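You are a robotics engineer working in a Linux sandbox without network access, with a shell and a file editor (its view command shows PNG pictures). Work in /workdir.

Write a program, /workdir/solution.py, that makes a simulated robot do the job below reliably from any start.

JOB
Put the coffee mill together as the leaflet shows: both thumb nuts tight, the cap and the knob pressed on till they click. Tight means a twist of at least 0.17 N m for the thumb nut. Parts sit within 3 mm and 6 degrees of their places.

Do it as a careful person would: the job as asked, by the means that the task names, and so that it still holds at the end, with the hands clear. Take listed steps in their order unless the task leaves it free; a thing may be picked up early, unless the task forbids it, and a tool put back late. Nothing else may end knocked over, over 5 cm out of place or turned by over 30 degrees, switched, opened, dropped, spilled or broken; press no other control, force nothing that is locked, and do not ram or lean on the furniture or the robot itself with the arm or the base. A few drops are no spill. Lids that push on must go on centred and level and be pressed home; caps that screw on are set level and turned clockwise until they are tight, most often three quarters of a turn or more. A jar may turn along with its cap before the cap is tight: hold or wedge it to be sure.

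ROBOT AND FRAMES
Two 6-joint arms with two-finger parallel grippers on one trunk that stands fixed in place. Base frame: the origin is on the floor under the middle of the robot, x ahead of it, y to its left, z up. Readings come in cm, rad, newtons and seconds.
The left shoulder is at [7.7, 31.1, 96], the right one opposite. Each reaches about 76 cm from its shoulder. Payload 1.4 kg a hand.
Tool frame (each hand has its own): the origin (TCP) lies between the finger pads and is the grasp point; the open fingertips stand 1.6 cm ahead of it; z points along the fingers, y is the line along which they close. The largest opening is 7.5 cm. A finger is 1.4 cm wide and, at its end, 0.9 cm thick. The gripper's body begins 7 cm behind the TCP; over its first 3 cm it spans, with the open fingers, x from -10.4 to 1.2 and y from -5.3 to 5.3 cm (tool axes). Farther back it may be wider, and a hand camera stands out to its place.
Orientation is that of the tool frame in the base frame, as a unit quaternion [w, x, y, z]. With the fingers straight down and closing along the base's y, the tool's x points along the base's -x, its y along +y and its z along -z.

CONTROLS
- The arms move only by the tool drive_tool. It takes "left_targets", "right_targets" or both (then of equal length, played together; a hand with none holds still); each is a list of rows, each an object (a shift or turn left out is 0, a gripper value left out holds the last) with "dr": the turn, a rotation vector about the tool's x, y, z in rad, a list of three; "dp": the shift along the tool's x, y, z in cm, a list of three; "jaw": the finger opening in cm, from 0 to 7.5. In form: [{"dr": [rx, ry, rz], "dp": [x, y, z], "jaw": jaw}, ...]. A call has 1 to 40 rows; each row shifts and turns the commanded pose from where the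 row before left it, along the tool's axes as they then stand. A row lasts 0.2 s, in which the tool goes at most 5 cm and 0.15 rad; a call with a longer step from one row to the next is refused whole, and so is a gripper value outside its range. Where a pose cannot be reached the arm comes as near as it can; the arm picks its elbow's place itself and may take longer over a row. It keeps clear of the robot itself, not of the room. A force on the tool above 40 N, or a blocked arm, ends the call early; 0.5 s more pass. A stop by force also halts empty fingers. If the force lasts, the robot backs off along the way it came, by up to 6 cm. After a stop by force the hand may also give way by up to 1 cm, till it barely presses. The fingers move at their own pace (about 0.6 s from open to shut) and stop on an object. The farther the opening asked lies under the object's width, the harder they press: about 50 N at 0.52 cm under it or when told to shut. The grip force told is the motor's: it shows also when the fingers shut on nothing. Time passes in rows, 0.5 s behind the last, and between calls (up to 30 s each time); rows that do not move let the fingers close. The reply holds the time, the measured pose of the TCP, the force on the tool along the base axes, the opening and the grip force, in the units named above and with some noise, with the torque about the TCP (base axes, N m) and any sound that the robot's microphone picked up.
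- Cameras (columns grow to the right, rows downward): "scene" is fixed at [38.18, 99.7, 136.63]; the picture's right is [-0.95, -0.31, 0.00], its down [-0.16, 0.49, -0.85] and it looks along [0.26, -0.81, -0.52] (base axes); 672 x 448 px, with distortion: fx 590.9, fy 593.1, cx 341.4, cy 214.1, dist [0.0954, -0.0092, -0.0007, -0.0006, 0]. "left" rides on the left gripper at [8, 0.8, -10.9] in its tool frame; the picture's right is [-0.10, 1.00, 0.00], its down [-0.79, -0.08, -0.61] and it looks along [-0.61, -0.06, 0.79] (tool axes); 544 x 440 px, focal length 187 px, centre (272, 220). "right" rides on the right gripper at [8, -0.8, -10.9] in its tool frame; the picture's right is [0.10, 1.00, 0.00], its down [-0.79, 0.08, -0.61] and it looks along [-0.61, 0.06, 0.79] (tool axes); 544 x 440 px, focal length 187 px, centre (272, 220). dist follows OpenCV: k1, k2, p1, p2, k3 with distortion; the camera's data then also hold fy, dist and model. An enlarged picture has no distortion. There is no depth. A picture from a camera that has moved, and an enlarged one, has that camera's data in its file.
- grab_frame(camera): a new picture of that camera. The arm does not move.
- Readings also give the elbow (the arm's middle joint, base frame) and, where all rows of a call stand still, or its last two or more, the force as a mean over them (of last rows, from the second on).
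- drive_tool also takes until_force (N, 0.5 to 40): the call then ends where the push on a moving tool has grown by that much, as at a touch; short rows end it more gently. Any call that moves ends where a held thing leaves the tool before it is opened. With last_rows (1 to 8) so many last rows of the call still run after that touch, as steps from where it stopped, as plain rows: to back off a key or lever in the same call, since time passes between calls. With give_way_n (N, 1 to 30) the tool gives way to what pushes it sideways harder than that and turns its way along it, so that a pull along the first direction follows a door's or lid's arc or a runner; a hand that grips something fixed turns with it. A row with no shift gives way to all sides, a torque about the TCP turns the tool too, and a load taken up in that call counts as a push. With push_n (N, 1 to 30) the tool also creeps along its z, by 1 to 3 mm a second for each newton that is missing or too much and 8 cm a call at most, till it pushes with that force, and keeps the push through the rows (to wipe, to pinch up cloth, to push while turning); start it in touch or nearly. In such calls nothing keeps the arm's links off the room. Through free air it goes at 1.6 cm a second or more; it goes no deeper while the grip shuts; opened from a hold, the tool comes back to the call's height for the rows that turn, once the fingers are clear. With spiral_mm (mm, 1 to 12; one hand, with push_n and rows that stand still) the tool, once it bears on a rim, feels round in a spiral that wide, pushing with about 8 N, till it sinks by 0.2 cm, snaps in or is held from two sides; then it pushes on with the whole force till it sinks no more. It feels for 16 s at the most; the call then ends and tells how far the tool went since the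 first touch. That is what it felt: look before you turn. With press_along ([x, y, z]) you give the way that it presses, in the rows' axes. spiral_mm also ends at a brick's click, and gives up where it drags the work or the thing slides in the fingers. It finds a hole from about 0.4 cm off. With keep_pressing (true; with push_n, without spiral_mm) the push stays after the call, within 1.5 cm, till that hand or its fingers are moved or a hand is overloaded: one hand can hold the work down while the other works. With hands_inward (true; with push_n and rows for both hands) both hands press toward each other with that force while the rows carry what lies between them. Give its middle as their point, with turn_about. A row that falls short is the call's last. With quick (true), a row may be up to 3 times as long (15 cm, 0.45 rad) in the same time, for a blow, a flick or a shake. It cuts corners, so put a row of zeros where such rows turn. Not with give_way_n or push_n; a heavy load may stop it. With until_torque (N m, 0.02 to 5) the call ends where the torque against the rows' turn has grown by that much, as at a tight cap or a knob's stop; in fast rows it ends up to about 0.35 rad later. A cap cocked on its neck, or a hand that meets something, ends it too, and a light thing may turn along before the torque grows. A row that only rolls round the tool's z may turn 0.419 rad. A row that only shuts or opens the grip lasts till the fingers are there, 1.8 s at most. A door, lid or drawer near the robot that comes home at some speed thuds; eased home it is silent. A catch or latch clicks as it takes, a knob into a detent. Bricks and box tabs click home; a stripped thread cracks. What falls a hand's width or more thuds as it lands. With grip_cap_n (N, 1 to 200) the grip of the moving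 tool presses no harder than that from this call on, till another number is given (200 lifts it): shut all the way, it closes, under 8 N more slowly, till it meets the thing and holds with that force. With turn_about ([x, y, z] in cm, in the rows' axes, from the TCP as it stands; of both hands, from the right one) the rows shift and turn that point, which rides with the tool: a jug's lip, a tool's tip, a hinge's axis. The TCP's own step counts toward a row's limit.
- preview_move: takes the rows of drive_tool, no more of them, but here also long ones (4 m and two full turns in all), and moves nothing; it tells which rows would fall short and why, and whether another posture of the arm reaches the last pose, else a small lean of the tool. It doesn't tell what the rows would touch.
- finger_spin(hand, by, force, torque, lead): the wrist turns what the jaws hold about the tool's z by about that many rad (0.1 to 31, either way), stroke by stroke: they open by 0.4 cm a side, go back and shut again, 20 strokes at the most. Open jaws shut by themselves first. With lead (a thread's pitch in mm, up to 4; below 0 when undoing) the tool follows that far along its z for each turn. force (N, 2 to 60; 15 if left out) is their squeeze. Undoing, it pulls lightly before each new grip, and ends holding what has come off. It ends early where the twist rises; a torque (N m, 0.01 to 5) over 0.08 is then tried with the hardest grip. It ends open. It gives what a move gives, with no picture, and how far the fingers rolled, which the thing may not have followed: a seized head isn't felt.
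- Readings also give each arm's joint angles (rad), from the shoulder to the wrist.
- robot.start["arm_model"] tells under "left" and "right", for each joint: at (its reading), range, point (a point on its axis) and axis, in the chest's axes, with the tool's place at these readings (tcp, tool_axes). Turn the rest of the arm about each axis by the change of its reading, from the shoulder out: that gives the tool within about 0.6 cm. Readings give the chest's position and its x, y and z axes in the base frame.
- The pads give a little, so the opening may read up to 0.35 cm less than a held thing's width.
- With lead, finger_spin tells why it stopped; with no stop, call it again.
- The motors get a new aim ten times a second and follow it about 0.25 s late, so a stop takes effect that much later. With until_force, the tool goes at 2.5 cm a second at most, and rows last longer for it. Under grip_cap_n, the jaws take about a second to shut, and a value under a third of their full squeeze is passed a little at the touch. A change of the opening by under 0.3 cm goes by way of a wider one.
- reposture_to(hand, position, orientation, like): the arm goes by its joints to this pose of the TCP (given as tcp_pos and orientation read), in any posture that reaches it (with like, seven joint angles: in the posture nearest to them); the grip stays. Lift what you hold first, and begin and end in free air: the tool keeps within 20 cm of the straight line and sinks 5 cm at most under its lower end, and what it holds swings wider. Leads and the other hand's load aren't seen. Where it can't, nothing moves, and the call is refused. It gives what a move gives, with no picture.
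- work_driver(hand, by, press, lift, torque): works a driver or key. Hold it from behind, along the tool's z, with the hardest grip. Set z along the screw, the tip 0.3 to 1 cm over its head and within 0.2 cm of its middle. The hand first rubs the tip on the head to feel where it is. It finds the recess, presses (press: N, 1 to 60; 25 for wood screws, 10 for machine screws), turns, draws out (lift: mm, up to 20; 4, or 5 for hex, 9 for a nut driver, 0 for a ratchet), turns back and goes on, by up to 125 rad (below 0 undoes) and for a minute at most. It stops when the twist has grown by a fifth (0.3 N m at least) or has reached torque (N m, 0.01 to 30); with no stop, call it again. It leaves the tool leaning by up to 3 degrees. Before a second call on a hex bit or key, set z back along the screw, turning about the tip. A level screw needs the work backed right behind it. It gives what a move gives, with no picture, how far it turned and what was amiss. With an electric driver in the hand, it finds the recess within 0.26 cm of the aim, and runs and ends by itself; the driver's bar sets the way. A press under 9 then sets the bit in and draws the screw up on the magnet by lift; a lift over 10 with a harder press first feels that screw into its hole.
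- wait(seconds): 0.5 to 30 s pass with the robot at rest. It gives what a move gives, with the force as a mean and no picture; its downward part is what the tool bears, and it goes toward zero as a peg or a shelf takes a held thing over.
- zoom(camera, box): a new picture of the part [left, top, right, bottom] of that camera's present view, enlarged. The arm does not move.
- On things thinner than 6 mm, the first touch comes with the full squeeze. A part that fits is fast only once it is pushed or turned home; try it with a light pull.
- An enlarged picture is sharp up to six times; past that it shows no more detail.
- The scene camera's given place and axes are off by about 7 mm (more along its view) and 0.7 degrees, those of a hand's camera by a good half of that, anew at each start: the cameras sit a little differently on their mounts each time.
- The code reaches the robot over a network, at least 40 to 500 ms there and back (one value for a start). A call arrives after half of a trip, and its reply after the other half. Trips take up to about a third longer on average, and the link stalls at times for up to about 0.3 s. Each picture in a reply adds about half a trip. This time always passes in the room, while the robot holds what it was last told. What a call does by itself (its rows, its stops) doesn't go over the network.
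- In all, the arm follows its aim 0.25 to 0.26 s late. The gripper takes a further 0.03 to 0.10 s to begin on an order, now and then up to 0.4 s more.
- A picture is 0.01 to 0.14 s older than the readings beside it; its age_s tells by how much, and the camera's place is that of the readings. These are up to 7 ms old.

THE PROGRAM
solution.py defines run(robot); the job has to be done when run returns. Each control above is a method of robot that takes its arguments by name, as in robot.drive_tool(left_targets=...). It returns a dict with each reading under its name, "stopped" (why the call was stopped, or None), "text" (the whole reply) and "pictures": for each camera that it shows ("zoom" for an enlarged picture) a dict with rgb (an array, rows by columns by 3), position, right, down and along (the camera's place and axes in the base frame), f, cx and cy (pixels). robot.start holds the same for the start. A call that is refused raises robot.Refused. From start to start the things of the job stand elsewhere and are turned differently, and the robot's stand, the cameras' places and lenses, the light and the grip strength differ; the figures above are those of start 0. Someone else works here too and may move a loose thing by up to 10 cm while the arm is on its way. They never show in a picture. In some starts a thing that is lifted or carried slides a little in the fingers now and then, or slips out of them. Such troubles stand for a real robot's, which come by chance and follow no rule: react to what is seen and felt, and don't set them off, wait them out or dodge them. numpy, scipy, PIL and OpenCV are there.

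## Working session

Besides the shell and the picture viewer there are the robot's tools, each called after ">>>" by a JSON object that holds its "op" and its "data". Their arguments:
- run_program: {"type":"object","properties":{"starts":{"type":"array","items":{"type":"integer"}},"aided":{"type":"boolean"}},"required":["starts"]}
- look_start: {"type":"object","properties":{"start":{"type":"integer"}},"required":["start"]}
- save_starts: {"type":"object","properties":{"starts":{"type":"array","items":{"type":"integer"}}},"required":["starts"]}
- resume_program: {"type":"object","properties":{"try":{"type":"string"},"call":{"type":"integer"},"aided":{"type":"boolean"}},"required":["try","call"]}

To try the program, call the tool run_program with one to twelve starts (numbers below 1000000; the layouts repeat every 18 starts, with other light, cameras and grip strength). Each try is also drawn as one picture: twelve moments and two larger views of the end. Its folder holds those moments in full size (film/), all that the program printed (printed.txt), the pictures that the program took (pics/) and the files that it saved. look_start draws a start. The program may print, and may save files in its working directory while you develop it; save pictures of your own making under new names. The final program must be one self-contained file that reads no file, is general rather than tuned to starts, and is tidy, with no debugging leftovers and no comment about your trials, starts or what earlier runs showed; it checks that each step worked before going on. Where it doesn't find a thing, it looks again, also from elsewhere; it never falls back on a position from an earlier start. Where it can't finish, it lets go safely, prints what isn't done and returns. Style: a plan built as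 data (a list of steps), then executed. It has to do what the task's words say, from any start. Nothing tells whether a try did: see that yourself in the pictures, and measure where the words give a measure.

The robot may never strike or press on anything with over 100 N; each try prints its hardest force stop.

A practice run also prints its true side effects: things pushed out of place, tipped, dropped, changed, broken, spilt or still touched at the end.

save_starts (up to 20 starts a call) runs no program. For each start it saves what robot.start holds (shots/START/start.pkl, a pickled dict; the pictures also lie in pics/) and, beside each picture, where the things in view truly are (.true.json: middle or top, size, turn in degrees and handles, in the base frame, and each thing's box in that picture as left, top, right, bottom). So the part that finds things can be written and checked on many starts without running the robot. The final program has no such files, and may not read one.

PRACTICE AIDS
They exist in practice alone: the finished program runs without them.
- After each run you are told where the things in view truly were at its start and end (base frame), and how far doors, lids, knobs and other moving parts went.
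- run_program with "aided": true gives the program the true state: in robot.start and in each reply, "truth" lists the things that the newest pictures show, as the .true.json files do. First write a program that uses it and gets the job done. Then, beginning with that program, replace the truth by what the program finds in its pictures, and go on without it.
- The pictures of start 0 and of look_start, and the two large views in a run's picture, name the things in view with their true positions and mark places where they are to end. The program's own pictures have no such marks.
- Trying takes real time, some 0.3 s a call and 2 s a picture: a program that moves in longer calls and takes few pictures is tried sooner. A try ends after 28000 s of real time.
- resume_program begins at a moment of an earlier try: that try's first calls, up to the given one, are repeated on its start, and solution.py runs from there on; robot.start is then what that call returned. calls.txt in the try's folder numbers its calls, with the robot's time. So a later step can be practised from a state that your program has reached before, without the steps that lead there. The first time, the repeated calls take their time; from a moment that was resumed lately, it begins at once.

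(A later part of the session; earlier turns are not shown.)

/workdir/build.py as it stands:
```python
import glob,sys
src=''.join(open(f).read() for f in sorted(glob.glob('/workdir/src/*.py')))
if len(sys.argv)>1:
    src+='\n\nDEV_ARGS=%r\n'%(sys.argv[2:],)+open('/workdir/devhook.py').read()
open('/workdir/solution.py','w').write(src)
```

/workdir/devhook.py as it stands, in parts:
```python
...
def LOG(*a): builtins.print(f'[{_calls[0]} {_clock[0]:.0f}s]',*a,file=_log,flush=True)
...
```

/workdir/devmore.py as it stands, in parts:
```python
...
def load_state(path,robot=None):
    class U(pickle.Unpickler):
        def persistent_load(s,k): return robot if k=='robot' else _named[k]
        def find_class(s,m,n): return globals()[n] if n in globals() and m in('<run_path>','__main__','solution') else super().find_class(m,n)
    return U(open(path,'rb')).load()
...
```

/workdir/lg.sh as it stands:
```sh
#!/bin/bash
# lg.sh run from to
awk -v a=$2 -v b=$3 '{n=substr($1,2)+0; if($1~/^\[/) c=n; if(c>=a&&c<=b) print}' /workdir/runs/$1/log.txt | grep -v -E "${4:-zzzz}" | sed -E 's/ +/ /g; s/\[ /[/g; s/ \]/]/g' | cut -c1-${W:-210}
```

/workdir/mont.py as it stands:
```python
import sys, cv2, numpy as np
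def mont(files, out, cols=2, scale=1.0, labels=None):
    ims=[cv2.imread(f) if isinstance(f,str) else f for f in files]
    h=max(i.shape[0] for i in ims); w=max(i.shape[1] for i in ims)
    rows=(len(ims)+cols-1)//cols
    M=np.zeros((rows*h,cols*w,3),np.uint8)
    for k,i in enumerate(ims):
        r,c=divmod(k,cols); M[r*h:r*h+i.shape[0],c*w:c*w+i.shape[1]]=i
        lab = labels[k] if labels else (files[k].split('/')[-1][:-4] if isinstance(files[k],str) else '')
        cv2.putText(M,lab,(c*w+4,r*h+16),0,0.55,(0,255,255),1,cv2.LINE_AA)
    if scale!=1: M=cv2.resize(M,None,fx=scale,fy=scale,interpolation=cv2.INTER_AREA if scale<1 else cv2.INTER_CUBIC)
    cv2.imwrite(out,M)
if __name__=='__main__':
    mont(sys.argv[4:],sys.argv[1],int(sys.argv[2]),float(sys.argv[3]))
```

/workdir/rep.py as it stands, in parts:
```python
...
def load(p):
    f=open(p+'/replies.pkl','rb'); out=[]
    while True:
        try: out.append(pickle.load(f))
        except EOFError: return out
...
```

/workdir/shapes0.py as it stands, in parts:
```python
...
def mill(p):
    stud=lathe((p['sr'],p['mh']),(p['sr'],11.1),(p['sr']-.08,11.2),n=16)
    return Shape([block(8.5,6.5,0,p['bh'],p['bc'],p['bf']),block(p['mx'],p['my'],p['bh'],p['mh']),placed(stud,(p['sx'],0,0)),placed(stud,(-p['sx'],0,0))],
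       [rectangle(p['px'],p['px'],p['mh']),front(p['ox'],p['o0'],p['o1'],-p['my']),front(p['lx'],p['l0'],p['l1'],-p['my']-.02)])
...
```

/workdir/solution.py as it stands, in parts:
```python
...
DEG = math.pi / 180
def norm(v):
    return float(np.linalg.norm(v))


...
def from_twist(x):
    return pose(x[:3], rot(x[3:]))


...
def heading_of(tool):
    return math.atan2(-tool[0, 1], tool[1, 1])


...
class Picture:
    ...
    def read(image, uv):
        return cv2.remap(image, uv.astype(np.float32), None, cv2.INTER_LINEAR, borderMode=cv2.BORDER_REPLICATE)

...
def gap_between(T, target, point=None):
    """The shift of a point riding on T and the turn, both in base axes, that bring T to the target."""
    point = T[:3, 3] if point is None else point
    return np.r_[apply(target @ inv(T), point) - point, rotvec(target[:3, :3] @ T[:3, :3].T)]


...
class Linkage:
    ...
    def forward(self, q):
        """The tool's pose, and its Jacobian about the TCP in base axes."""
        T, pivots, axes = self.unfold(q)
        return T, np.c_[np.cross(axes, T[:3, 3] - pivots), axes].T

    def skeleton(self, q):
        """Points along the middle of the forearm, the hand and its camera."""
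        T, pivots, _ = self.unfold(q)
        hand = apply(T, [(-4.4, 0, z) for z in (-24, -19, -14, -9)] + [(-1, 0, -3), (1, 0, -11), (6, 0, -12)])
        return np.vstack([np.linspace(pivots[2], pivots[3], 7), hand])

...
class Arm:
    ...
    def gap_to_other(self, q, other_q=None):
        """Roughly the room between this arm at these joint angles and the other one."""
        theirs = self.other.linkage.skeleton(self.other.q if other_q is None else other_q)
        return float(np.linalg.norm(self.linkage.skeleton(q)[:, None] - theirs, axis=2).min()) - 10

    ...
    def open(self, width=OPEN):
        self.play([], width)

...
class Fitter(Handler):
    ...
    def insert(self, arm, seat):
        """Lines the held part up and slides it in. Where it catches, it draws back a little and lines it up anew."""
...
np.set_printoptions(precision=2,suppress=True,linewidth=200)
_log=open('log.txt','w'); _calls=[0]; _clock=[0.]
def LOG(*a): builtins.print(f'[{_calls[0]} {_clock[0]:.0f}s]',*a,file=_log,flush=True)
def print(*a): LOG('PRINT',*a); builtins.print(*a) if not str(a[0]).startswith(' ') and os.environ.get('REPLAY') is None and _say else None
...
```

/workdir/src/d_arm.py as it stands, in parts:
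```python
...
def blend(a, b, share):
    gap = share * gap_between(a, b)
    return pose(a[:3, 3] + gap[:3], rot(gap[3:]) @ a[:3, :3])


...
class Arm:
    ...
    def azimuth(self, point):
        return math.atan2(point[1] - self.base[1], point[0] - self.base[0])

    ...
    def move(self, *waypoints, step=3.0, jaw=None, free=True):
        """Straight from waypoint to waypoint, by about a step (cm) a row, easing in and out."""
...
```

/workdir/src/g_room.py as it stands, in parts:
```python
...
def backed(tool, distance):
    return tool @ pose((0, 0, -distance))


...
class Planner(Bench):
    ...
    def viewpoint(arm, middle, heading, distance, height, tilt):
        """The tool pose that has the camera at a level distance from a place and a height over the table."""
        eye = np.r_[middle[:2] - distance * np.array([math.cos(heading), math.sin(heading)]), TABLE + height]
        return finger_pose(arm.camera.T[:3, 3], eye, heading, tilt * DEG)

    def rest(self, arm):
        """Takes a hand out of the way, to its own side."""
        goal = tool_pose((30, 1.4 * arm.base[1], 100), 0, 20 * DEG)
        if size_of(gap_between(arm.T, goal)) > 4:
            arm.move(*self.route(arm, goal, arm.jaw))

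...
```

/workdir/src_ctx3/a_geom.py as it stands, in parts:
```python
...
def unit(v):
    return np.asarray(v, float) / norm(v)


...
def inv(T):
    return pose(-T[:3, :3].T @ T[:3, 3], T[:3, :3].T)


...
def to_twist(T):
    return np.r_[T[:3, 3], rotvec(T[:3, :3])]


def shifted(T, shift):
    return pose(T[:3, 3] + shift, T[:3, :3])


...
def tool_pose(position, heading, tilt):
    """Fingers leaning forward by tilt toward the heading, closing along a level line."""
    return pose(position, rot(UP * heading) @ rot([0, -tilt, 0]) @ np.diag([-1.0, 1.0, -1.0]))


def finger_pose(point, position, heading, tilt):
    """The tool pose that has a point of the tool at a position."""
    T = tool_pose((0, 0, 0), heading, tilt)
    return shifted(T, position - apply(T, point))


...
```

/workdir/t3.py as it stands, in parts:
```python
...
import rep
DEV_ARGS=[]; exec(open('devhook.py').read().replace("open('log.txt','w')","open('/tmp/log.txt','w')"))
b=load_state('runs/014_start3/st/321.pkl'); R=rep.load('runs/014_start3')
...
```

>>> {"op": "run_program", "data": {"starts": [1,6,12,9]}}

```text
start 1: the program ran to its end; ended at 338 s after 233 calls; force stops 0; side effects: none; picture: runs/019_start1/film.png
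truly, at the start (base frame, cm): coffee mill middle [54.9, 15.1, 79.6], turned -83.0 degrees; grounds cup middle [46.3, 46.3, 76.6], turned -88.0 degrees; mill spindle middle [65.2, 33.5, 81.4], turned -88.0 degrees; cone burr middle [55.7, 33.2, 76.3], turned -88.0 degrees; coil spring middle [57.3, 42.2, 75.7], turned -88.0 degrees; ring burr middle [45.7, 32.7, 76.0], turned -88.0 degrees; bean hopper middle [64.0, -13.4, 77.2], turned -84.0 degrees; hopper cover middle [53.5, -9.4, 75.5], turned -84.0 degrees; setting ring middle [45.2, -26.6, 75.1], turned -84.0 degrees; mill crank middle [44.2, -16.9, 76.8], turned -84.0 degrees; thumb nut middle [63.6, 49.0, 75.3], turned -88.0 degrees; thumb nut middle [63.8, 42.5, 75.3], turned -88.0 degrees; spindle cap middle [54.3, -16.9, 75.3], turned -84.0 degrees; crank knob middle [55.0, -23.9, 76.3], turned -84.0 degrees; duster middle [47.4, 62.4, 74.7]; burr tray middle [53.9, 40.1, 75.1], turned -88.0 degrees
truly, at the end (base frame, cm): coffee mill middle [54.9, 15.1, 79.6], turned -83.0 degrees; grounds cup middle [52.4, 14.8, 77.5], turned -83.0 degrees; mill spindle middle [54.9, 15.1, 87.0], turned -81.0 degrees; cone burr middle [54.9, 15.1, 84.0], turned -81.0 degrees; coil spring middle [55.0, 15.1, 87.0], turned -127.0 degrees; ring burr middle [54.9, 15.1, 83.4], turned -83.0 degrees; bean hopper middle [64.8, -19.7, 77.2], turned -85.0 degrees; hopper cover middle [53.5, -9.4, 75.5], turned -84.0 degrees; setting ring middle [45.2, -26.6, 75.1], turned -84.0 degrees; mill crank middle [44.2, -16.9, 76.8], turned -84.0 degrees; thumb nut middle [63.5, 49.0, 75.3], turned -88.0 degrees; thumb nut middle [63.8, 42.5, 75.3], turned -88.0 degrees; spindle cap middle [54.3, -16.9, 75.3], turned -84.0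 degrees; crank knob middle [55.0, -23.9, 76.3], turned -84.0 degrees; crank tray middle [54.2, -16.4, 74.9], turned -84.0 degrees; burr tray middle [53.9, 40.1, 75.1], turned -88.0 degrees
e 1388, in reach_for
    raise Trouble(f"the {part.name} is not where it was")
<run_path>.Trouble: the hopper is not where it was

start 6: the program ran to its end; ended at 85 s after 43 calls; force stops 0; side effects: none; picture: runs/019_start6/film.png
truly, at the start (base frame, cm): coffee mill middle [54.9, 4.8, 79.6], turned -117.0 degrees; grounds cup middle [46.3, 41.3, 76.6], turned -91.0 degrees; mill spindle middle [64.4, 27.6, 81.4], turned -91.0 degrees; cone burr middle [54.9, 27.7, 76.3], turned -91.0 degrees; coil spring middle [57.0, 36.7, 75.7], turned -91.0 degrees; ring burr middle [44.9, 27.8, 76.0], turned -91.0 degrees; bean hopper middle [64.4, -20.1, 77.2], turned -85.0 degrees; hopper cover middle [54.0, -16.0, 75.5], turned -85.0 degrees; setting ring middle [45.5, -33.1, 75.1], turned -85.0 degrees; mill crank middle [44.7, -23.4, 76.8], turned -85.0 degrees; thumb nut middle [63.6, 43.1, 75.3], turned -91.0 degrees; thumb nut middle [63.5, 36.6, 75.3], turned -91.0 degrees; spindle cap middle [54.7, -23.5, 75.3], turned -85.0 degrees; crank knob middle [55.3, -30.5, 76.3], turned -85.0 degrees; duster middle [47.4, 57.4, 74.7]; burr tray middle [53.5, 34.7, 75.1], turned -91.0 degrees
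truly, at the end (base frame, cm): coffee mill middle [54.9, 4.8, 79.6], turned -117.0 degrees; grounds cup middle [45.4, 35.8, 76.6], turned -94.0 degrees; mill spindle middle [64.4, 27.6, 81.4], turned -91.0 degrees; cone burr middle [54.9, 27.7, 76.3], turned -91.0 degrees; coil spring middle [57.0, 36.7, 75.7], turned -91.0 degrees; ring burr middle [44.9, 27.8, 76.0], turned -91.0 degrees; bean hopper middle [64.4, -20.1, 77.2], turned -85.0 degrees; hopper cover middle [54.0, -16.0, 75.5], turned -85.0 degrees; setting ring middle [45.5, -33.1, 75.1], turned -85.0 degrees; mill crank middle [44.7, -23.4, 76.8], turned -85.0 degrees; thumb nut middle [63.6, 43.1, 75.3], turned -91.0 degrees; thumb nut middle [63.5, 36.6, 75.3], turned -91.0 degrees; spindle cap middle [54.7, -23.5, 75.3], turned -85.0 degrees; crank knob middle [55.3, -30.5, 76.3], turned -85.0 degrees; burr tray middle [53.5, 34.7, 75.1], turned -91.0 degrees; duster middle [47.4, 57.4, 74.7]
8, in reach_for
    raise Trouble(f"the {part.name} is not where it was")
<run_path>.Trouble: the grounds cup is not where it was

start 12: the program ran to its end; ended at 133 s after 69 calls; force stops 0; side effects: none; picture: runs/019_start12/film.png
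truly, at the start (base frame, cm): coffee mill middle [51.2, 16.5, 79.6], turned -72.0 degrees; grounds cup middle [43.6, 50.3, 76.6], turned -91.0 degrees; mill spindle middle [61.8, 36.5, 81.4], turned -91.0 degrees; cone burr middle [52.3, 36.7, 76.3], turned -91.0 degrees; coil spring middle [54.4, 45.6, 75.7], turned -91.0 degrees; ring burr middle [42.3, 36.8, 76.0], turned -91.0 degrees; bean hopper middle [62.1, -11.1, 77.2], turned -95.0 degrees; hopper cover middle [52.6, -5.3, 75.5], turned -95.0 degrees; setting ring middle [41.2, -20.6, 75.1], turned -95.0 degrees; mill crank middle [42.1, -10.9, 76.8], turned -95.0 degrees; thumb nut middle [61.0, 52.0, 75.3], turned -91.0 degrees; thumb nut middle [60.9, 45.5, 75.3], turned -91.0 degrees; spindle cap middle [51.9, -12.8, 75.3], turned -95.0 degrees; crank knob middle [51.3, -19.7, 76.3], turned -95.0 degrees; duster middle [42.4, 67.4, 74.7]; burr tray middle [50.9, 43.7, 75.1], turned -91.0 degrees
truly, at the end (base frame, cm): coffee mill middle [51.2, 16.5, 79.6], turned -72.0 degrees; grounds cup middle [43.8, 14.1, 77.4], turned -72.0 degrees; mill spindle middle [61.8, 36.5, 81.4], turned -91.0 degrees; cone burr middle [52.3, 36.7, 76.3], turned -91.0 degrees; coil spring middle [54.4, 45.6, 75.7], turned -91.0 degrees; ring burr middle [42.3, 36.8, 76.0], turned -91.0 degrees; bean hopper middle [62.1, -11.1, 77.2], turned -95.0 degrees; hopper cover middle [52.6, -5.3, 75.5], turned -95.0 degrees; setting ring middle [41.2, -20.6, 75.1], turned -95.0 degrees; mill crank middle [42.1, -10.9, 76.8], turned -95.0 degrees; thumb nut middle [61.0, 52.0, 75.3], turned -91.0 degrees; thumb nut middle [60.9, 45.5, 75.3], turned -91.0 degrees; spindle cap middle [51.9, -12.8, 75.3], turned -95.0 degrees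; crank knob middle [51.3, -19.7, 76.3], turned -95.0 degrees; crank tray middle [52.0, -12.3, 74.9], turned -95.0 degrees; burr tray middle [50.9, 43.7, 75.1], turned -91.0 degrees
ine 816, in play
    raise Trouble(f"the {self.side} arm stopped: {stop}")
<run_path>.Trouble: the left arm stopped: out of reach

start 9: the program ran to its end; ended at 120 s after 66 calls; force stops 0; side effects: none; picture: runs/019_start9/film.png
truly, at the start (base frame, cm): coffee mill middle [51.3, 11.3, 79.6], turned -83.0 degrees; grounds cup middle [43.2, 45.2, 76.6], turned -89.0 degrees; mill spindle middle [61.8, 32.0, 81.4], turned -89.0 degrees; cone burr middle [52.3, 31.9, 76.3], turned -89.0 degrees; coil spring middle [54.1, 40.9, 75.7], turned -89.0 degrees; ring burr middle [42.3, 31.7, 76.0], turned -89.0 degrees; bean hopper middle [60.9, -16.4, 77.2], turned -92.0 degrees; hopper cover middle [51.1, -11.0, 75.5], turned -92.0 degrees; setting ring middle [40.5, -26.8, 75.1], turned -92.0 degrees; mill crank middle [40.8, -17.1, 76.8], turned -92.0 degrees; thumb nut middle [60.5, 47.5, 75.3], turned -89.0 degrees; thumb nut middle [60.6, 41.0, 75.3], turned -89.0 degrees; spindle cap middle [50.8, -18.5, 75.3], turned -92.0 degrees; crank knob middle [50.5, -25.5, 76.3], turned -92.0 degrees; burr tray middle [50.6, 38.8, 75.1], turned -89.0 degrees; crank tray middle [50.8, -18.0, 74.9], turned -92.0 degrees
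truly, at the end (base frame, cm): coffee mill middle [51.3, 11.3, 79.6], turned -83.0 degrees; grounds cup middle [43.6, 10.4, 77.4], turned -83.0 degrees; mill spindle middle [61.8, 32.0, 81.4], turned -89.0 degrees; cone burr middle [52.3, 31.9, 76.3], turned -89.0 degrees; coil spring middle [54.1, 40.9, 75.7], turned -89.0 degrees; ring burr middle [42.3, 31.6, 76.0], turned -89.0 degrees; bean hopper middle [60.9, -16.4, 77.2], turned -92.0 degrees; hopper cover middle [51.1, -11.0, 75.5], turned -92.0 degrees; setting ring middle [40.5, -26.8, 75.1], turned -92.0 degrees; mill crank middle [40.8, -17.1, 76.8], turned -92.0 degrees; thumb nut middle [60.5, 47.5, 75.3], turned -89.0 degrees; thumb nut middle [60.6, 41.0, 75.3], turned -89.0 degrees; spindle cap middle [50.8, -18.5, 75.3], turned -92.0 degrees; crank knob middle [50.5, -25.5, 76.3], turned -92.0 degrees; crank tray middle [50.8, -18.0, 74.9], turned -92.0 degrees; burr tray middle [50.6, 38.8, 75.1], turned -89.0 degrees
he {part.name} is {found - distance:.1f} cm short of its place")
<run_path>.Trouble: the grounds cup is 0.3 cm short of its place
```

```bash
cd /workdir && W=200 ./lg.sh 019_start12 56 100 "learn|examine|find" | tail -42; echo; W=200 ./lg.sh 019_start9 54 100 "learn|examine|find" | head -24
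```

```text
[60 124s] play left 2 at [42.88 13.32 79.44] lag [-0.12 0.54 -1.16 -1.35 1.7 -0.04] sag [0.02 -0.13 0.01 0.01 0. 0.04] F [-2. 0.4 -1.8] jaw 5.7
[60 124s] feed 0.02 [-2. 0.4 -1.8]
[61 125s] play left 1 at [42.87 13.3 79.46] lag [-0.02 0.06 -0.06 0.01 0.07 -0.] sag [0.02 -0.13 0.01 0.01 0. 0.04] F [0.5 -1. -2.1] jaw 5.7
[62 126s] play left 1 at [42.89 13.29 79.45] lag [-0.01 -0.15 -0.18 -0.2 0.25 -0.01] sag [0.02 -0.13 0.01 0.01 0. 0.04] F [-0.3 0. 0.2] jaw 6.9
[63 127s] play left 3 at [41.96 13.11 80.61] lag [0.45 -0.53 0.11 0.87 0.71 0.62] sag [0.02 -0.13 0.01 0.01 0. 0.04] F [0.4 -0.8 0.6] jaw 6.9
[64 128s] play left 2 at [40.53 12.59 83.63] lag [0.17 -0.6 -0.86 0.95 0.42 0.35] sag [0.02 -0.13 0.01 0.01 0. 0.04] F [0.1 0.1 -0.8] jaw 6.9
[65 130s] play left 0 at [40.48 12.6 83.68] lag [0.17 -0.63 -0.56 0.31 0.42 0.07] sag [0.01 -0.12 -0.01 0.04 0. 0.04] F [0.3 0.6 -0.1] jaw 7.5
[68 130s] CHECK grounds cup 5.34 0.32 [0. -10.84 1.19 0.02 -2.28 -0.12]
[68 130s] STATE grounds cup 68
[68 130s] === STEP push_home grounds cup
[68 130s] route left [[40.0, 13.0, 88.0], [36.0, 11.0, 82.0], [36.0, 11.0, 78.0]] cpu 0.5
[69 133s] TEXT ['left hand out of reach, approached as far as the arm can: row 3 (row 3: the arm would meet the other arm; short by 1.6 cm and 0.017 rad)'] None
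[69 133s] Traceback (most recent call last):
 File "solution.py", line 1923, in run
 try: _run(Proxy(robot))
 ~~~~^^^^^^^^^^^^^^
 File "solution.py", line 1835, in run
 execute(bench, build_plan())
 ~~~~~~~^^^^^^^^^^^^^^^^^^^^^
 File "solution.py", line 1829, in execute
 getattr(bench, action)(seat)
 ~~~~~~~~~~~~~~~~~~~~~~^^^^^^
 File "<string>", line 23, in g
 File "solution.py", line 1693, in push_home
 self.travel(arm, shifted(home, -way * (out + 1.5)), 0.4)
 ~~~~~~~~~~~^^^^^^^^^^^^^^^^^^^^^^^^^^^^^^^^^^^^^^^^^^^^^
 File "solution.py", line 1281, in travel
 arm.move(*self.route(arm, goal, max(arm.jaw, jaw or 0)), jaw=jaw)
 ~~~~~~~~^^^^^^^^^^^^^^^^^^^^^^^^^^^^^^^^^^^^^^^^^^^^^^^^^^^^^^^^^
 File "solution.py", line 862, in move
 return self.follow(poses, jaw, free)
 ~~~~~~~~~~~^^^^^^^^^^^^^^^^^^
 File "solution.py", line 832, in follow
 reply = self.play(aims, jaw, **options)
 File "solution.py", line 1897, in g
 t=time.process_time(); r=f(s,*a,**k); _last['cpu']=time.process_time()-t; after(s,r,*a,**k); return r
 ~^^^^^^^^^^
 File "solution.py", line 816, in play
 raise Trouble(f"the {self.side} arm stopped: {stop}")
<run_path>.Trouble: the left arm stopped: out of reach

[69 133s] cpu 78.779685129

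[54 109s] play left 1 at [38.49 9.49 79.3] lag [-0.2 0.48 -0.06 -0.17 0.21 0.05] sag [0.02 0.02 -0.09 0.03 0.03 0.] F [-1.1 0.7 -1.] jaw 5.72
[54 109s] settle True 4 [0.08 -0.03 -0.01 -0.29 -0. -0.47]
[55 110s] play left 4 at [39.72 9.69 79.2] lag [-0.2 0.48 -0.21 -0.83 -0.19 -0.48] sag [0.02 0.02 -0.09 0.03 0.03 0.] F [-1.4 1. -0.9] jaw 5.72
[56 112s] play left 4 at [40.95 9.88 79.18] lag [-0.26 0.47 -0.32 -0.59 -0.33 -0.61] sag [0.02 0.02 -0.09 0.03 0.03 0.] F [-2.3 1.6 -0.9] jaw 5.72
[57 113s] play left 4 at [42.05 10.17 79.16] lag [-0.26 0.63 -0.52 0.47 -0.28 -0.22] sag [0.02 0.02 -0.09 0.03 0.03 0.] F [-1.3 -0.1 -0.4] jaw 5.72
[58 114s] play left 2 at [42.4 10.17 79.34] lag [-0.58 0.27 -0.72 -2.02 1.79 0.34] sag [0.02 0.02 -0.09 0.03 0.03 0.] F [-1.7 0.5 -2.1] jaw 5.72
[58 114s] feed -0.09 [-1.7 0.5 -2.1]
[59 115s] play left 1 at [42.3 10.01 79.34] lag [-0.21 -0.01 -0.03 -0.02 0.13 -0.] sag [0.02 0.02 -0.09 0.03 0.03 0.] F [0.4 0.4 -1.9] jaw 5.72
[60 116s] play left 1 at [42.32 10.01 79.36] lag [-0.19 -0.2 -0.15 -0.33 0.27 -0.06] sag [0.02 0.02 -0.09 0.03 0.03 0.] F [-0.5 -0.7 0.4] jaw 6.91
[61 117s] play left 3 at [41.4 9.79 80.53] lag [0.1 -0.93 0.52 0.52 0.26 0.13] sag [0.02 0.02 -0.09 0.03 0.03 0.] F [1.1 -0.6 0.] jaw 6.91
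[62 118s] play left 2 at [39.78 9.53 83.41] lag [0.01 -0.92 0.23 0.63 0.19 0.13] sag [0.02 0.02 -0.09 0.03 0.03 0.] F [0.2 0.3 -0.4] jaw 6.91
[63 119s] play left 0 at [39.71 9.65 83.38] lag [0.12 -0.91 0.28 0.24 0.27 0.26] sag [0.01 0.01 -0.12 0.04 0.01 -0.01] F [0.4 0.2 -0.7] jaw 7.5
[66 119s] CHECK grounds cup 5.54 0.34 [0.11 -11.04 1.26 0.45 -0.5 0.49]
[66 119s] Traceback (most recent call last):
 File "solution.py", line 1923, in run
 try: _run(Proxy(robot))
 ~~~~^^^^^^^^^^^^^^
 File "solution.py", line 1835, in run
 execute(bench, build_plan())
 ~~~~~~~^^^^^^^^^^^^^^^^^^^^^
 File "solution.py", line 1829, in execute
 getattr(bench, action)(seat)
 ~~~~~~~~~~~~~~~~~~~~~~^^^^^^
 File "<string>", line 23, in g
```

```bash
cd /workdir && W=190 ./lg.sh 019_start1 56 240 "learn|examine|find|play|route" | head -90
```

```text
[62 123s] settle True 8 [-0.17 -0.06 0.01 0.02 0.3 -0.06]
[66 129s] feed -0.22 [-1.5 0.6 -2.5]
[74 134s] CHECK grounds cup 5.39 0.32 [0.05 -10.89 1.24 0.23 -1.58 -0.3]
[74 134s] STATE grounds cup 74
[74 134s] === STEP push_home grounds cup
[78 140s] settle True 2 [-0.16 0.02 -0.03 0.11 0.44 -0.05]
[85 150s] feed 0.05 [-6.8 -0.6 0.2]
[89 152s] CHECK grounds cup 0.05 0.1 [0.01 -5.55 1.37 0.06 0.39 0.32]
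[89 152s] STATE spindle 89
[89 152s] === STEP fit spindle
[89 152s] pick spindle left score 2.63 tilt 35 heads [-1.08 5.62]
[94 162s] settle True 0 [-0. 0.11 -0.13 0.1 0.3 -0.11]
[97 166s] inspect 0.7808130579408366 inhand [0.04 -0.01 0.07 0.81 -0.12 -1.29]
[102 171s] sight {'spindle': [0.67, 0.69, 0.72], 'mill': [0.77, 0.67, 0.7]} inhand [0.06 -0. -0. -0.17 0.31 -0.35] part [-0.09 0.15 11.31 -0.3 -0.18 90.63] guide [0. 0. 0. 0. 0. 0.]
[102 171s] settle True 0 [-0.14 -0.11 -0.21 0.29 0.2 -0.63]
[104 175s] settle True 1 [0.07 0.1 -0.04 -0.16 -0.38 0.11]
[108 176s] sight {'spindle': [0.73, 0.74, 0.71], 'mill': [0.76, 0.65, 0.7]} inhand [0.05 -0. 0. 0.08 -0.07 0.47] part [0. 0.03 8.41 0.07 0.08 90.88] guide [0. 0. 0. 0. 0. 0.]
[108 176s] settle True 0 [-0.03 0. -0.11 -0.06 -0.08 -0.88]
[109 178s] settle False 1 [0.1 0.04 0.25 -0.27 -0.76 -0.91]
[111 181s] feed -0.04 [-1.5 1.3 3.2]
[119 186s] CHECK spindle 0.05 0.74 [0.03 0.01 6.15 0.04 0.01 90.31]
[119 186s] STATE cone burr 119
[119 186s] === STEP fit cone burr
[119 186s] pick cone burr left score 2.61 tilt 40 heads [-11.74 -9.07]
[125 201s] settle True 1 [0.1 0.03 0.06 -0.14 -0.78 -0.18]
[128 204s] inspect 0.8238100173144819 inhand [0.08 0. 0.06 -0.58 0.22 -75.43]
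[133 209s] sight {'spindle': [0.62, 0.76, 0.73], 'cone burr': [0.75, 0.85, 0.81], 'mill': [0.79]} inhand [0.11 -0. 0.04 -0.06 -0.03 -76.49] part [0.13 0.05 22.06 0.02 -0.06 -0.75] guide [0.0
[133 209s] settle True 0 [-0.1 0.1 -0.49 0.01 -0.11 1.13]
[137 213s] sight {'spindle': [0.67, 0.79, 0.73], 'cone burr': [0.68, 0.82, 0.71], 'mill': [0.79]} inhand [0.08 0. 0.06 -0.2 -0.06 -77.67] part [-0.04 0.06 20.44 0.01 -0.21 -1.09] guide [0.02
[143 219s] settle True 6 [-0.01 0.07 0.01 0.1 0.55 -0.14]
[144 220s] settle False 1 [0.06 -0.12 -0.59 -0.44 0.08 0.39]
[155 236s] feed -0.08 [-0.8 1. 1.9]
[163 242s] CHECK cone burr 0.05 0.75 [-0.01 -0.06 8.32 0.13 0.41 0.24]
[163 242s] STATE ring burr 163
[163 242s] === STEP fit ring burr
[163 242s] pick ring burr left score 1.50 tilt 50 heads [-13.9 -9.38]
[168 255s] settle True 0 [-0.02 -0.14 -0.08 -0.11 -0.18 0.08]
[171 259s] inspect 0.7998464119001254 inhand [-0.07 0.01 -0.15 0.02 -0.04 -75.41]
[176 264s] sight {'ring burr': [0.69, 0.76, 0.7], 'mill': [0.78, 0.43]} inhand [-0. -0.01 -0.16 0.23 -0.27 -74.96] part [0.27 0.17 21.91 0.32 0.15 0.24] guide [0. 0. 0. 0. 0. 0.]
[178 268s] settle True 2 [-0.07 -0.04 0.09 -0.15 0.07 0.03]
[180 271s] settle True 1 [0.06 0.01 0.11 -0.1 -0.49 0.09]
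[184 273s] sight {'ring burr': [0.59, 0.76, 0.56], 'mill': [0.74, 0.63, 0.71]} inhand [0.01 -0. -0.16 0.48 0.15 -75.12] part [0. 0.04 9.99 -0.03 0.5 -0.09] guide [0. 0. 0. 0. 0. 0.]
[184 273s] settle True 0 [-0.04 -0. -0.14 0.08 -0.5 0.09]
[185 275s] settle False 1 [0.07 -0.04 -0.18 -0.13 -1.07 0.08]
[187 277s] feed -0.11 [1.2 -0.1 2.3]
[195 283s] CHECK ring burr 0.06 0.74 [0.02 -0.04 7.96 -0. -0.19 0.67]
[195 283s] STATE coil spring 195
[195 283s] === STEP fit coil spring
[195 283s] pick coil spring left score 1.66 tilt 30 heads [15. -23.9]
[200 299s] settle True 0 [-0.09 0.09 -0.13 -0.07 0.29 0.39]
[203 302s] inspect 0.6401834131405812 inhand [-0.06 0.02 -0.12 2.09 -1.05 0.37]
[208 308s] sight {'cone burr': [0.58], 'spindle': [0.65, 0.76, 0.77], 'coil spring': [0.63, 0.64, 0.38], 'mill': [0.79, 0.85]} inhand [-0.18 0.01 -0.05 -0.91 0.66 0.55] part [-0.27 -0.2 21.5
[210 312s] settle True 2 [0.05 0.03 0.38 0.14 0.06 -0.14]
[214 313s] sight {'cone burr': [0.56], 'spindle': [0.65, 0.76, 0.74], 'coil spring': [0.67, 0.61, 0.49], 'mill': [0.79]} inhand [-0.21 0.01 -0.03 -0.43 0.04 1.] part [0.16 0.06 20.43 -0.25 -
[214 313s] settle True 0 [0. 0.06 -0.04 0.43 0.46 -0.31]
[215 315s] settle False 1 [0.14 0.14 -0.01 -0.3 -0.39 0.29]
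[222 325s] feed -0.02 [1.5 -0.9 3.3]
[230 331s] CHECK coil spring 0.03 0.64 [0.01 0.07 11.93 0.97 -0.12 61.21]
[230 331s] STATE hopper 230
[230 331s] === STEP fit hopper
[230 331s] pick hopper right score 1.54 tilt 60 heads [19.56 20.62]
[233 337s] Traceback (most recent call last):
 File "solution.py", line 1923, in run
 try: _run(Proxy(robot))
 ~~~~^^^^^^^^^^^^^^
 File "solution.py", line 1835, in run
 execute(bench, build_plan())
 ~~~~~~~^^^^^^^^^^^^^^^^^^^^^
 File "solution.py", line 1829, in execute
 getattr(bench, action)(seat)
 ~~~~~~~~~~~~~~~~~~~~~~^^^^^^
 File "<string>", line 23, in g
 File "solution.py", line 1674, in fit
 arm = self.bring(seat)
 File "solution.py", line 1644, in bring
 arm = self.fetch(KINDS[seat.part], self.at(seat, seat.loose), -self.way(seat) * (seat.clear - seat.loose + 2))
 File "solution.py", line 1468, in fetch
 self.pick(part, grasp, lift)
 ~~~~~~~~~^^^^^^^^^^^^^^^^^^^
 File "solution.py", line 1408, in pick
 self.grip(part, grasp)
 ~~~~~~~~~^^^^^^^^^^^^^
 File "<string>", line 23, in g
 File "solution.py", line 1398, in grip
 self.reach_for(arm, part, grasp.hold, jaw)
 ~~~~~~~~~~~~~~^^^^^^^^^^^^^^^^^^^^^^^^^^^^
 File "solution.py", line 1388, in reach_for
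 raise Trouble(f"the {part.name} is not where it was")
<run_path>.Trouble: the hopper is not where it was
```

```bash
cd /workdir && cat > t7.py <<'E'
import os,sys
os.chdir('/tmp')
src=open('/workdir/solution.py').read()
exec(src.replace("open('log.txt','w')","open('/tmp/log.txt','w')"))
sys.path.insert(0,'/workdir'); import rep
b=load_state('/workdir/runs/019_start12/st/68.pkl')
R=rep.load('/workdir/runs/019_start12')
n,kw,r=R[69]; print=builtins.print
print(r['text'])
a=b.left
print('start gap',a.gap_to_other(a.q), a.other.T[:3,3], heading_of(a.other.T)/DEG)
T=a.linkage.forward(a.aim)[0]; q=a.q
for row in kw['left_targets']:
    T=T@from_twist(np.r_[row['dp'],row['dr']])
    for _ in range(10):
        F,J=a.linkage.forward(q); q=q+np.linalg.solve(J,gap_between(F,T))
    d=np.linalg.norm(a.linkage.skeleton(q)[:,None]-a.other.linkage.skeleton(a.other.q),axis=2)
    print(T[:3,3],round(a.gap_to_other(q),1),np.unravel_index(d.argmin(),d.shape))
print(a.other.linkage.skeleton(a.other.q))
print(a.linkage.skeleton(a.q))
E
OMP_NUM_THREADS=1 python t7.py; ls runs/019_start1/film runs/019_start1/pics | head -30
```

```text
clock: 132.9
left_tcp_pos: [40.49, 13.22, 87.85]
left_orientation: [0.306, -0.133, 0.94, 0.075]
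left_wrist_force: [0.5, 0.2, -0.5]
left_ft_torque: [-0.01, -0.05, 0.02]
left_grip_width: 3.97
left_gripper_force: 0.2
left_joint angles: [0.599, 0.272, 0.0, 1.983, 0.494, 2.091, 0.775]
left_elbow: [13.58, 25.11, 121.48]
left hand out of reach, approached as far as the arm can: row 3 (row 3: the arm would meet the other arm; short by 1.6 cm and 0.017 rad)
right_tcp_pos: [43.27, -2.55, 98.3]
right_orientation: [0.291, -0.538, 0.763, 0.209]
right_wrist_force: [-0.8, -0.6, 0.4]
right_ft_torque: [-0.01, -0.01, -0.04]
right_grip_width: 7.53
right_gripper_force: 0.1
right_joint angles: [0.524, 0.337, 0.0, 1.522, 0.686, 1.117, -0.564]
right_elbow: [15.33, -24.61, 121.03]
left joints allow a turn about the tool's z of: [0.0, -1.222]
chest position: [0.0, -0.0, 96.01]
chest axes: [[1.0, 0.0, 0.0], [0.0, 1.0, 0.0], [0.0, 0.0, 1.0]]
start gap 6.5423336217725705 [44.01 -3.74 97.74] 70.03911182264775
[40.55 12.89 86.59] 6.1 (np.int64(9), np.int64(11))
[40.66 13.2  88.59] 6.3 (np.int64(9), np.int64(11))
[39.61 12.72 87.21] 6.5 (np.int64(9), np.int64(11))
[38.11 12.15 85.22] 7.2 (np.int64(9), np.int64(11))
[36.36 11.79 82.41] 8.8 (np.int64(9), np.int64(11))
[35.68 11.55 81.55] 9.6 (np.int64(9), np.int64(11))
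[35.64 11.56 79.58] 10.4 (np.int64(9), np.int64(11))
[35.6  11.56 77.61] 11.3 (np.int64(9), np.int64(11))
[[ 15.3  -24.64 120.93]
 [ 18.94 -22.54 120.72]
 [ 22.57 -20.44 120.52]
 [ 26.21 -18.34 120.32]
 [ 29.85 -16.25 120.12]
 [ 33.48 -14.15 119.92]
 [ 37.12 -12.05 119.72]
 [ 39.12 -14.64 119.08]
 [ 40.21 -11.48 115.36]
 [ 41.31  -8.32 111.64]
 [ 42.4   -5.17 107.92]
 [ 42.86  -3.75 101.19]
 [ 40.61 -10.21 105.8 ]
 [ 39.13 -14.34 103.2 ]]
[[ 15.06  23.77 120.83]
 [ 17.92  21.8  118.47]
 [ 20.79  19.83 116.1 ]
 [ 23.65  17.86 113.74]
 [ 26.52  15.89 111.37]
 [ 29.38  13.92 109.01]
 [ 32.24  11.95 106.65]
 [ 30.51   8.75 105.74]
 [ 33.27   9.83 101.72]
 [ 36.03  10.9   97.69]
 [ 38.8   11.98  93.67]
 [ 39.46  12.59  86.83]
 [ 33.47  10.46  92.09]
 [ 29.02   9.23  89.94]]
runs/019_start1/film:
00_0s.png
01_25s.png
02_61s.png
03_78s.png
04_99s.png
05_119s.png
06_141s.png
07_171s.png
08_209s.png
09_252s.png
10_295s.png
11_338s.png

runs/019_start1/pics:
000_left.json
000_left.png
000_right.json
000_right.png
000_scene.json
000_scene.png
002_zoom.json
002_zoom.png
003_left.json
003_left.png
004_zoom.json
004_zoom.png
007_zoom.json
007_zoom.png
008_right.json
```

View /workdir/runs/019_start1/film.png

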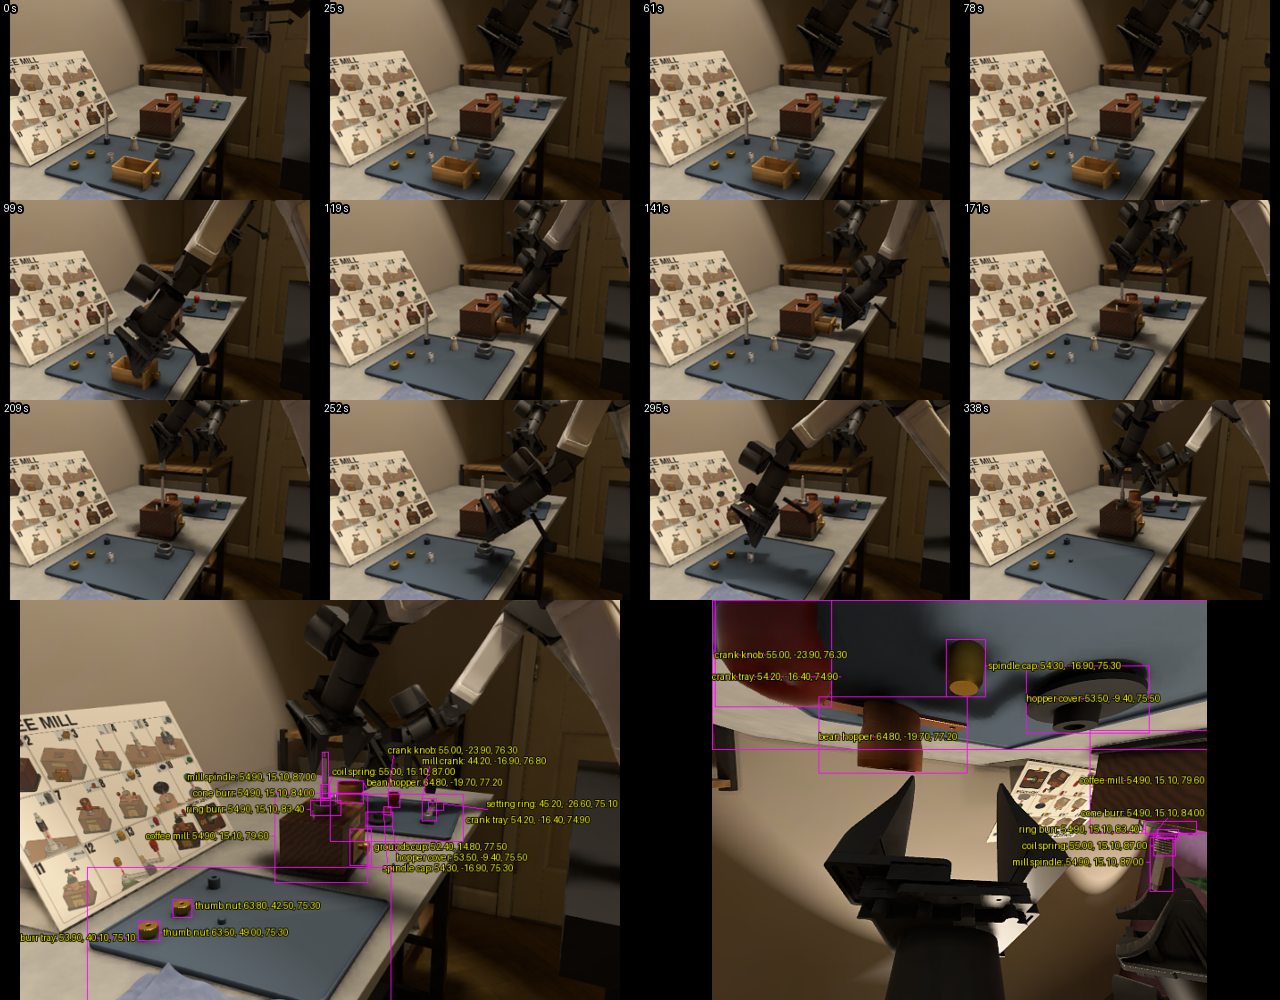

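```bash
cd /workdir && cat > exp/rays.py <<'E'
def experiment(bench,robot):
    import re
    rng=np.random.default_rng(1); out=[]
    a,o=bench.left,bench.right
    a.move(shifted(backed(a.T,6),(0,8,4)))
    def rays(a,n):
        o=a.other
        for k in range(n):
            T0=a.linkage.forward(a.aim)[0]
            sk=o.linkage.skeleton(o.q); tgt=sk[rng.integers(4,len(sk))]+rng.normal(0,5,3)
            h=a.azimuth(tgt)+rng.uniform(-.8,.8); tilt=rng.uniform(20,55)*DEG
            off=np.array([rng.uniform(-8,2),0,rng.uniform(-25,0)])
            B=finger_pose(off,tgt,h,tilt)
            d=unit(np.array([rng.uniform(-.4,.4),np.sign(a.base[1]),rng.uniform(-.8,.3)]))
            A=shifted(B,d*36)
            poses=[A]+[blend(A,B,(j+1)/36) for j in range(36)]
            rows=[];here=T0
            for P in poses:
                t=to_twist(inv(here)@P); rows.append({'dp':t[:3].tolist(),'dr':t[3:].tolist()}); here=P
            try: r=robot.preview_move(**{a.side+'_targets':rows})
            except robot.Refused as e: LOG('refused',e); continue
            out.append((a.side,a.q.copy(),o.q.copy(),poses,r['text']))
            if k<3: LOG(r['text'])
    rays(a,70)
    a.move(bench.viewpoint(a,bench.mill.place,a.azimuth(bench.mill.place)-.2,35,27,40)) if False else None
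    bench.rest(o)
    a.move(tool_pose(bench.mill.place+(0,-8,22),-.5,35*DEG))
    rays(o,70)
    pickle.dump(out,open('rays.pkl','wb'))
E
python build.py dev /workdir/runs/019_start12/st/68.pkl /workdir/exp/rays.py
```

```text
(no output)
```

>>> {"op": "resume_program", "data": {"try": "019_start12", "call": 68}}

```text
start 12: the program ran to its end; ended at 167 s after 143 calls; force stops 0; side effects: none; picture: runs/020_start12/film.png
truly, at the start (base frame, cm): coffee mill middle [51.2, 16.5, 79.6], turned -72.0 degrees; grounds cup middle [43.6, 50.3, 76.6], turned -91.0 degrees; mill spindle middle [61.8, 36.5, 81.4], turned -91.0 degrees; cone burr middle [52.3, 36.7, 76.3], turned -91.0 degrees; coil spring middle [54.4, 45.6, 75.7], turned -91.0 degrees; ring burr middle [42.3, 36.8, 76.0], turned -91.0 degrees; bean hopper middle [62.1, -11.1, 77.2], turned -95.0 degrees; hopper cover middle [52.6, -5.3, 75.5], turned -95.0 degrees; setting ring middle [41.2, -20.6, 75.1], turned -95.0 degrees; mill crank middle [42.1, -10.9, 76.8], turned -95.0 degrees; thumb nut middle [61.0, 52.0, 75.3], turned -91.0 degrees; thumb nut middle [60.9, 45.5, 75.3], turned -91.0 degrees; spindle cap middle [51.9, -12.8, 75.3], turned -95.0 degrees; crank knob middle [51.3, -19.7, 76.3], turned -95.0 degrees; duster middle [42.4, 67.4, 74.7]; burr tray middle [50.9, 43.7, 75.1], turned -91.0 degrees
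truly, at the end (base frame, cm): coffee mill middle [51.2, 16.5, 79.6], turned -72.0 degrees; grounds cup middle [40.5, 12.8, 76.6], turned -72.0 degrees; mill spindle middle [61.8, 36.5, 81.4], turned -91.0 degrees; cone burr middle [52.3, 36.7, 76.3], turned -91.0 degrees; coil spring middle [54.4, 45.6, 75.7], turned -91.0 degrees; ring burr middle [42.3, 36.8, 76.0], turned -91.0 degrees; bean hopper middle [62.1, -11.1, 77.2], turned -95.0 degrees; hopper cover middle [52.6, -5.3, 75.5], turned -95.0 degrees; setting ring middle [41.2, -20.6, 75.1], turned -95.0 degrees; mill crank middle [42.1, -10.9, 76.8], turned -95.0 degrees; thumb nut middle [61.0, 52.0, 75.3], turned -91.0 degrees; thumb nut middle [60.9, 45.5, 75.3], turned -91.0 degrees; spindle cap middle [51.9, -12.8, 75.3], turned -95.0 degrees; crank knob middle [51.3, -19.7, 76.3], turned -95.0 degrees; crank tray middle [52.0, -12.3, 74.9], turned -95.0 degrees; burr tray middle [50.9, 43.7, 75.1], turned -91.0 degrees
```

```bash
cd /workdir && cat runs/020_start12/log.txt | cut -c1-400 | head -40; ls runs/020_start12/film; python mont.py v/a.png 3 0.7 $(ls runs/020_start12/film/* | tail -6)
```

```text
[69 130s]    play left 6 at [36.75 19.71 92.2 ] lag [-0.32 -0.76 -0.16  0.36 -0.28 -0.36] sag [ 0.01 -0.12 -0.01  0.04  0.    0.04] F [ 0.7 -0.6 -0.4] jaw 7.5
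[70 130s] left hand would fall short: row 15, 16, 17, 18, 19, 20, 21, 22, 23, 24, 25, 26, 27, 28, 29, 30, 31, 32, 33, 34, 35, 36, 37 (row 15: the arm would meet the other arm; short by 1.1 cm and 0.0 rad; no clear posture reaches the last pose from here)
[71 130s] left hand would fall short: row 22, 23, 24, 25, 26, 27, 28, 29, 30, 31, 32, 33, 34, 35, 36, 37 (row 22: the arm would meet the other arm; short by 0.3 cm and 0.0 rad; no clear posture reaches the last pose from here)
[72 130s] left hand would fall short: row 23, 24, 25, 26, 27, 28, 29, 30, 31, 32, 33, 34, 35, 36, 37 (row 23: the arm would meet the other arm; short by 1.0 cm and 0.0 rad; no clear posture reaches the last pose from here)
[139 130s]  route right [[30.0, -42.0, 100.0]] cpu 0.5
[140 150s]    play right 18 at [ 29.9  -41.97  99.79] lag [-0.3   0.83 -1.14  0.75  0.25 -0.51] sag [ 0.01 -0.06  0.02 -0.04  0.   -0.01] F [ 0.5  1.2 -0.4] jaw 7.5
[141 152s]    play left 9 at [51.63  8.19 95.94] lag [-0.33  0.76 -0.56  0.04 -0.53 -0.55] sag [ 0.01 -0.12 -0.04  0.03  0.01  0.04] F [-2.   1.1 -0.7] jaw 7.5
[142 152s] right hand would fall short: row 28, 29, 30, 31, 32, 33, 34, 35, 36, 37 (row 28: the arm would meet the other arm; short by 1.1 cm and 0.0 rad; no clear posture reaches the last pose from here)
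[143 152s] right hand would fall short: row 1, 2, 3, 23, 24, 25, 26, 27, 28, 29, 30, 31, 32, 33, 34, 35, 36, 37 (row 1: joint 4 at its end (1 is at the shoulder); short by 1.8 cm and 0.087 rad; no clear posture reaches the last pose from here)
[144 152s] right hand would fall short: row 17, 18, 19, 20, 21, 22, 23, 24, 25, 26, 27, 28, 29, 30, 31, 32, 33, 34, 35, 36, 37 (row 17: the arm would meet the other arm; short by 1.1 cm and 0.0 rad; no clear posture reaches the last pose from here)
[211 152s] cpu 3.982662671
00_0s.png
01_18s.png
02_36s.png
03_58s.png
04_69s.png
05_83s.png
06_96s.png
07_110s.png
08_124s.png
09_138s.png
10_158s.png
11_167s.png
```

View /workdir/v/a.png

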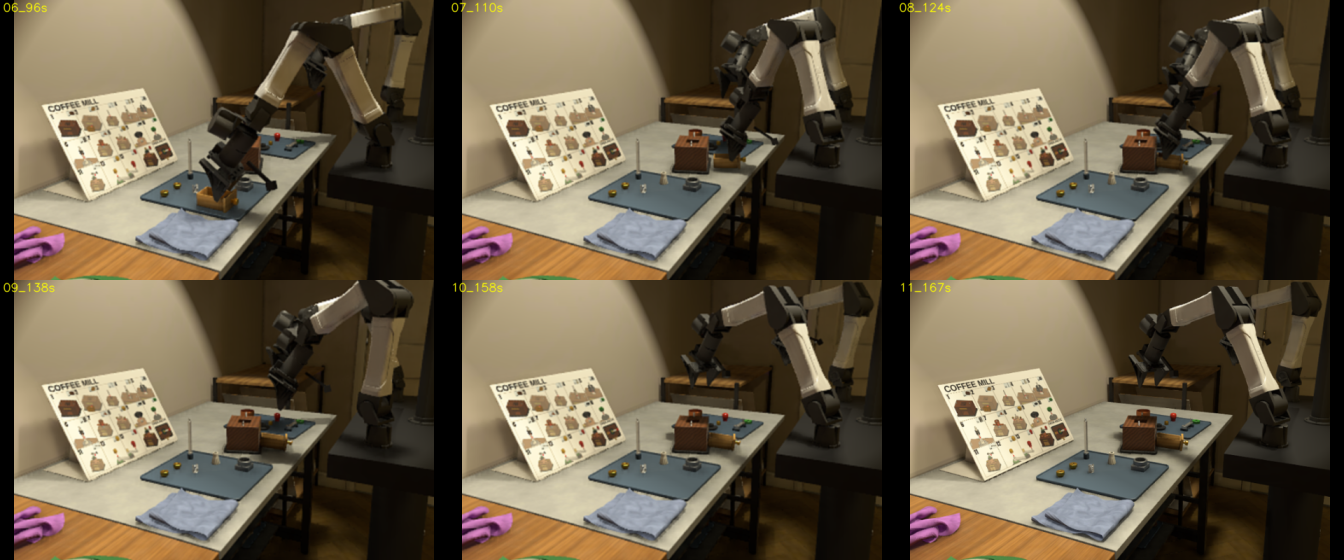

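```bash
cd /workdir && ls runs/018_start6/ov | sed -n 20,60p | tr '\n' ' '; grep -h "pick grounds" runs/01[4-9]*/log.txt; for r in 018_start1 018_start12 018_start6; do grep feed runs/$r/log.txt | head -4; done; python mont.py v/a.png 1 1.0 runs/018_start6/ov/0087_sight.jpg
```

```text
0036_examine_spindle_cap.jpg 0039_examine_grounds_cup.jpg 0045_inspect.jpg 0053_sight.jpg 0058_sight.jpg 0071_sight.jpg 0087_sight.jpg 0093_sight.jpg 0099_sight.jpg 0105_sight.jpg 0111_sight.jpg [37 61s] pick grounds cup left score 2.01 tilt 35 heads [-4.53 -1.36]
[31 51s] pick grounds cup left score 2.02 tilt 35 heads [5.92 2.  ]
[34 65s] pick grounds cup left score 2.01 tilt 35 heads [0.9  5.67]
[28 64s] pick grounds cup left score 1.85 tilt 35 heads [-3.15 16.17]
[36 61s] pick grounds cup left score 2.12 tilt 35 heads [ -0.39 -26.26]
[33 68s] pick grounds cup left score 2.55 tilt 35 heads [0.95 5.62]
[33 66s] pick grounds cup left score 2.37 tilt 35 heads [-1.49 18.02]
[40 65s] pick grounds cup left score 2.67 tilt 35 heads [  2.08 -23.87]
[29 61s] pick grounds cup left score 2.47 tilt 35 heads [4.04 9.56]
[58 118s]   feed 4.70 [-4.1  0.7  0.2]
[73 134s]   feed 0.76 [-4.1  1.7  1.3]
[79 141s]   feed 0.68 [-3.7  1.4 -1.1]
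[85 148s]   feed 0.70 [-4.2  0.9  0.1]
[53 120s]   feed 4.74 [-1.  -1.6  0.2]
[71 140s]   feed 0.91 [-3.5 -2.   2.4]
[77 146s]   feed 0.90 [-3.  -1.5  1.7]
[83 153s]   feed 0.95 [-2.9 -1.6  1. ]
[67 124s]   feed 4.60 [-2.3  1.6 -0.5]
[83 141s]   feed 0.99 [-4.2  0.9  0.2]
[89 147s]   feed 1.05 [-4.4  3.4 -1.1]
[95 153s]   feed 1.06 [-4.   2.5  2.5]
```

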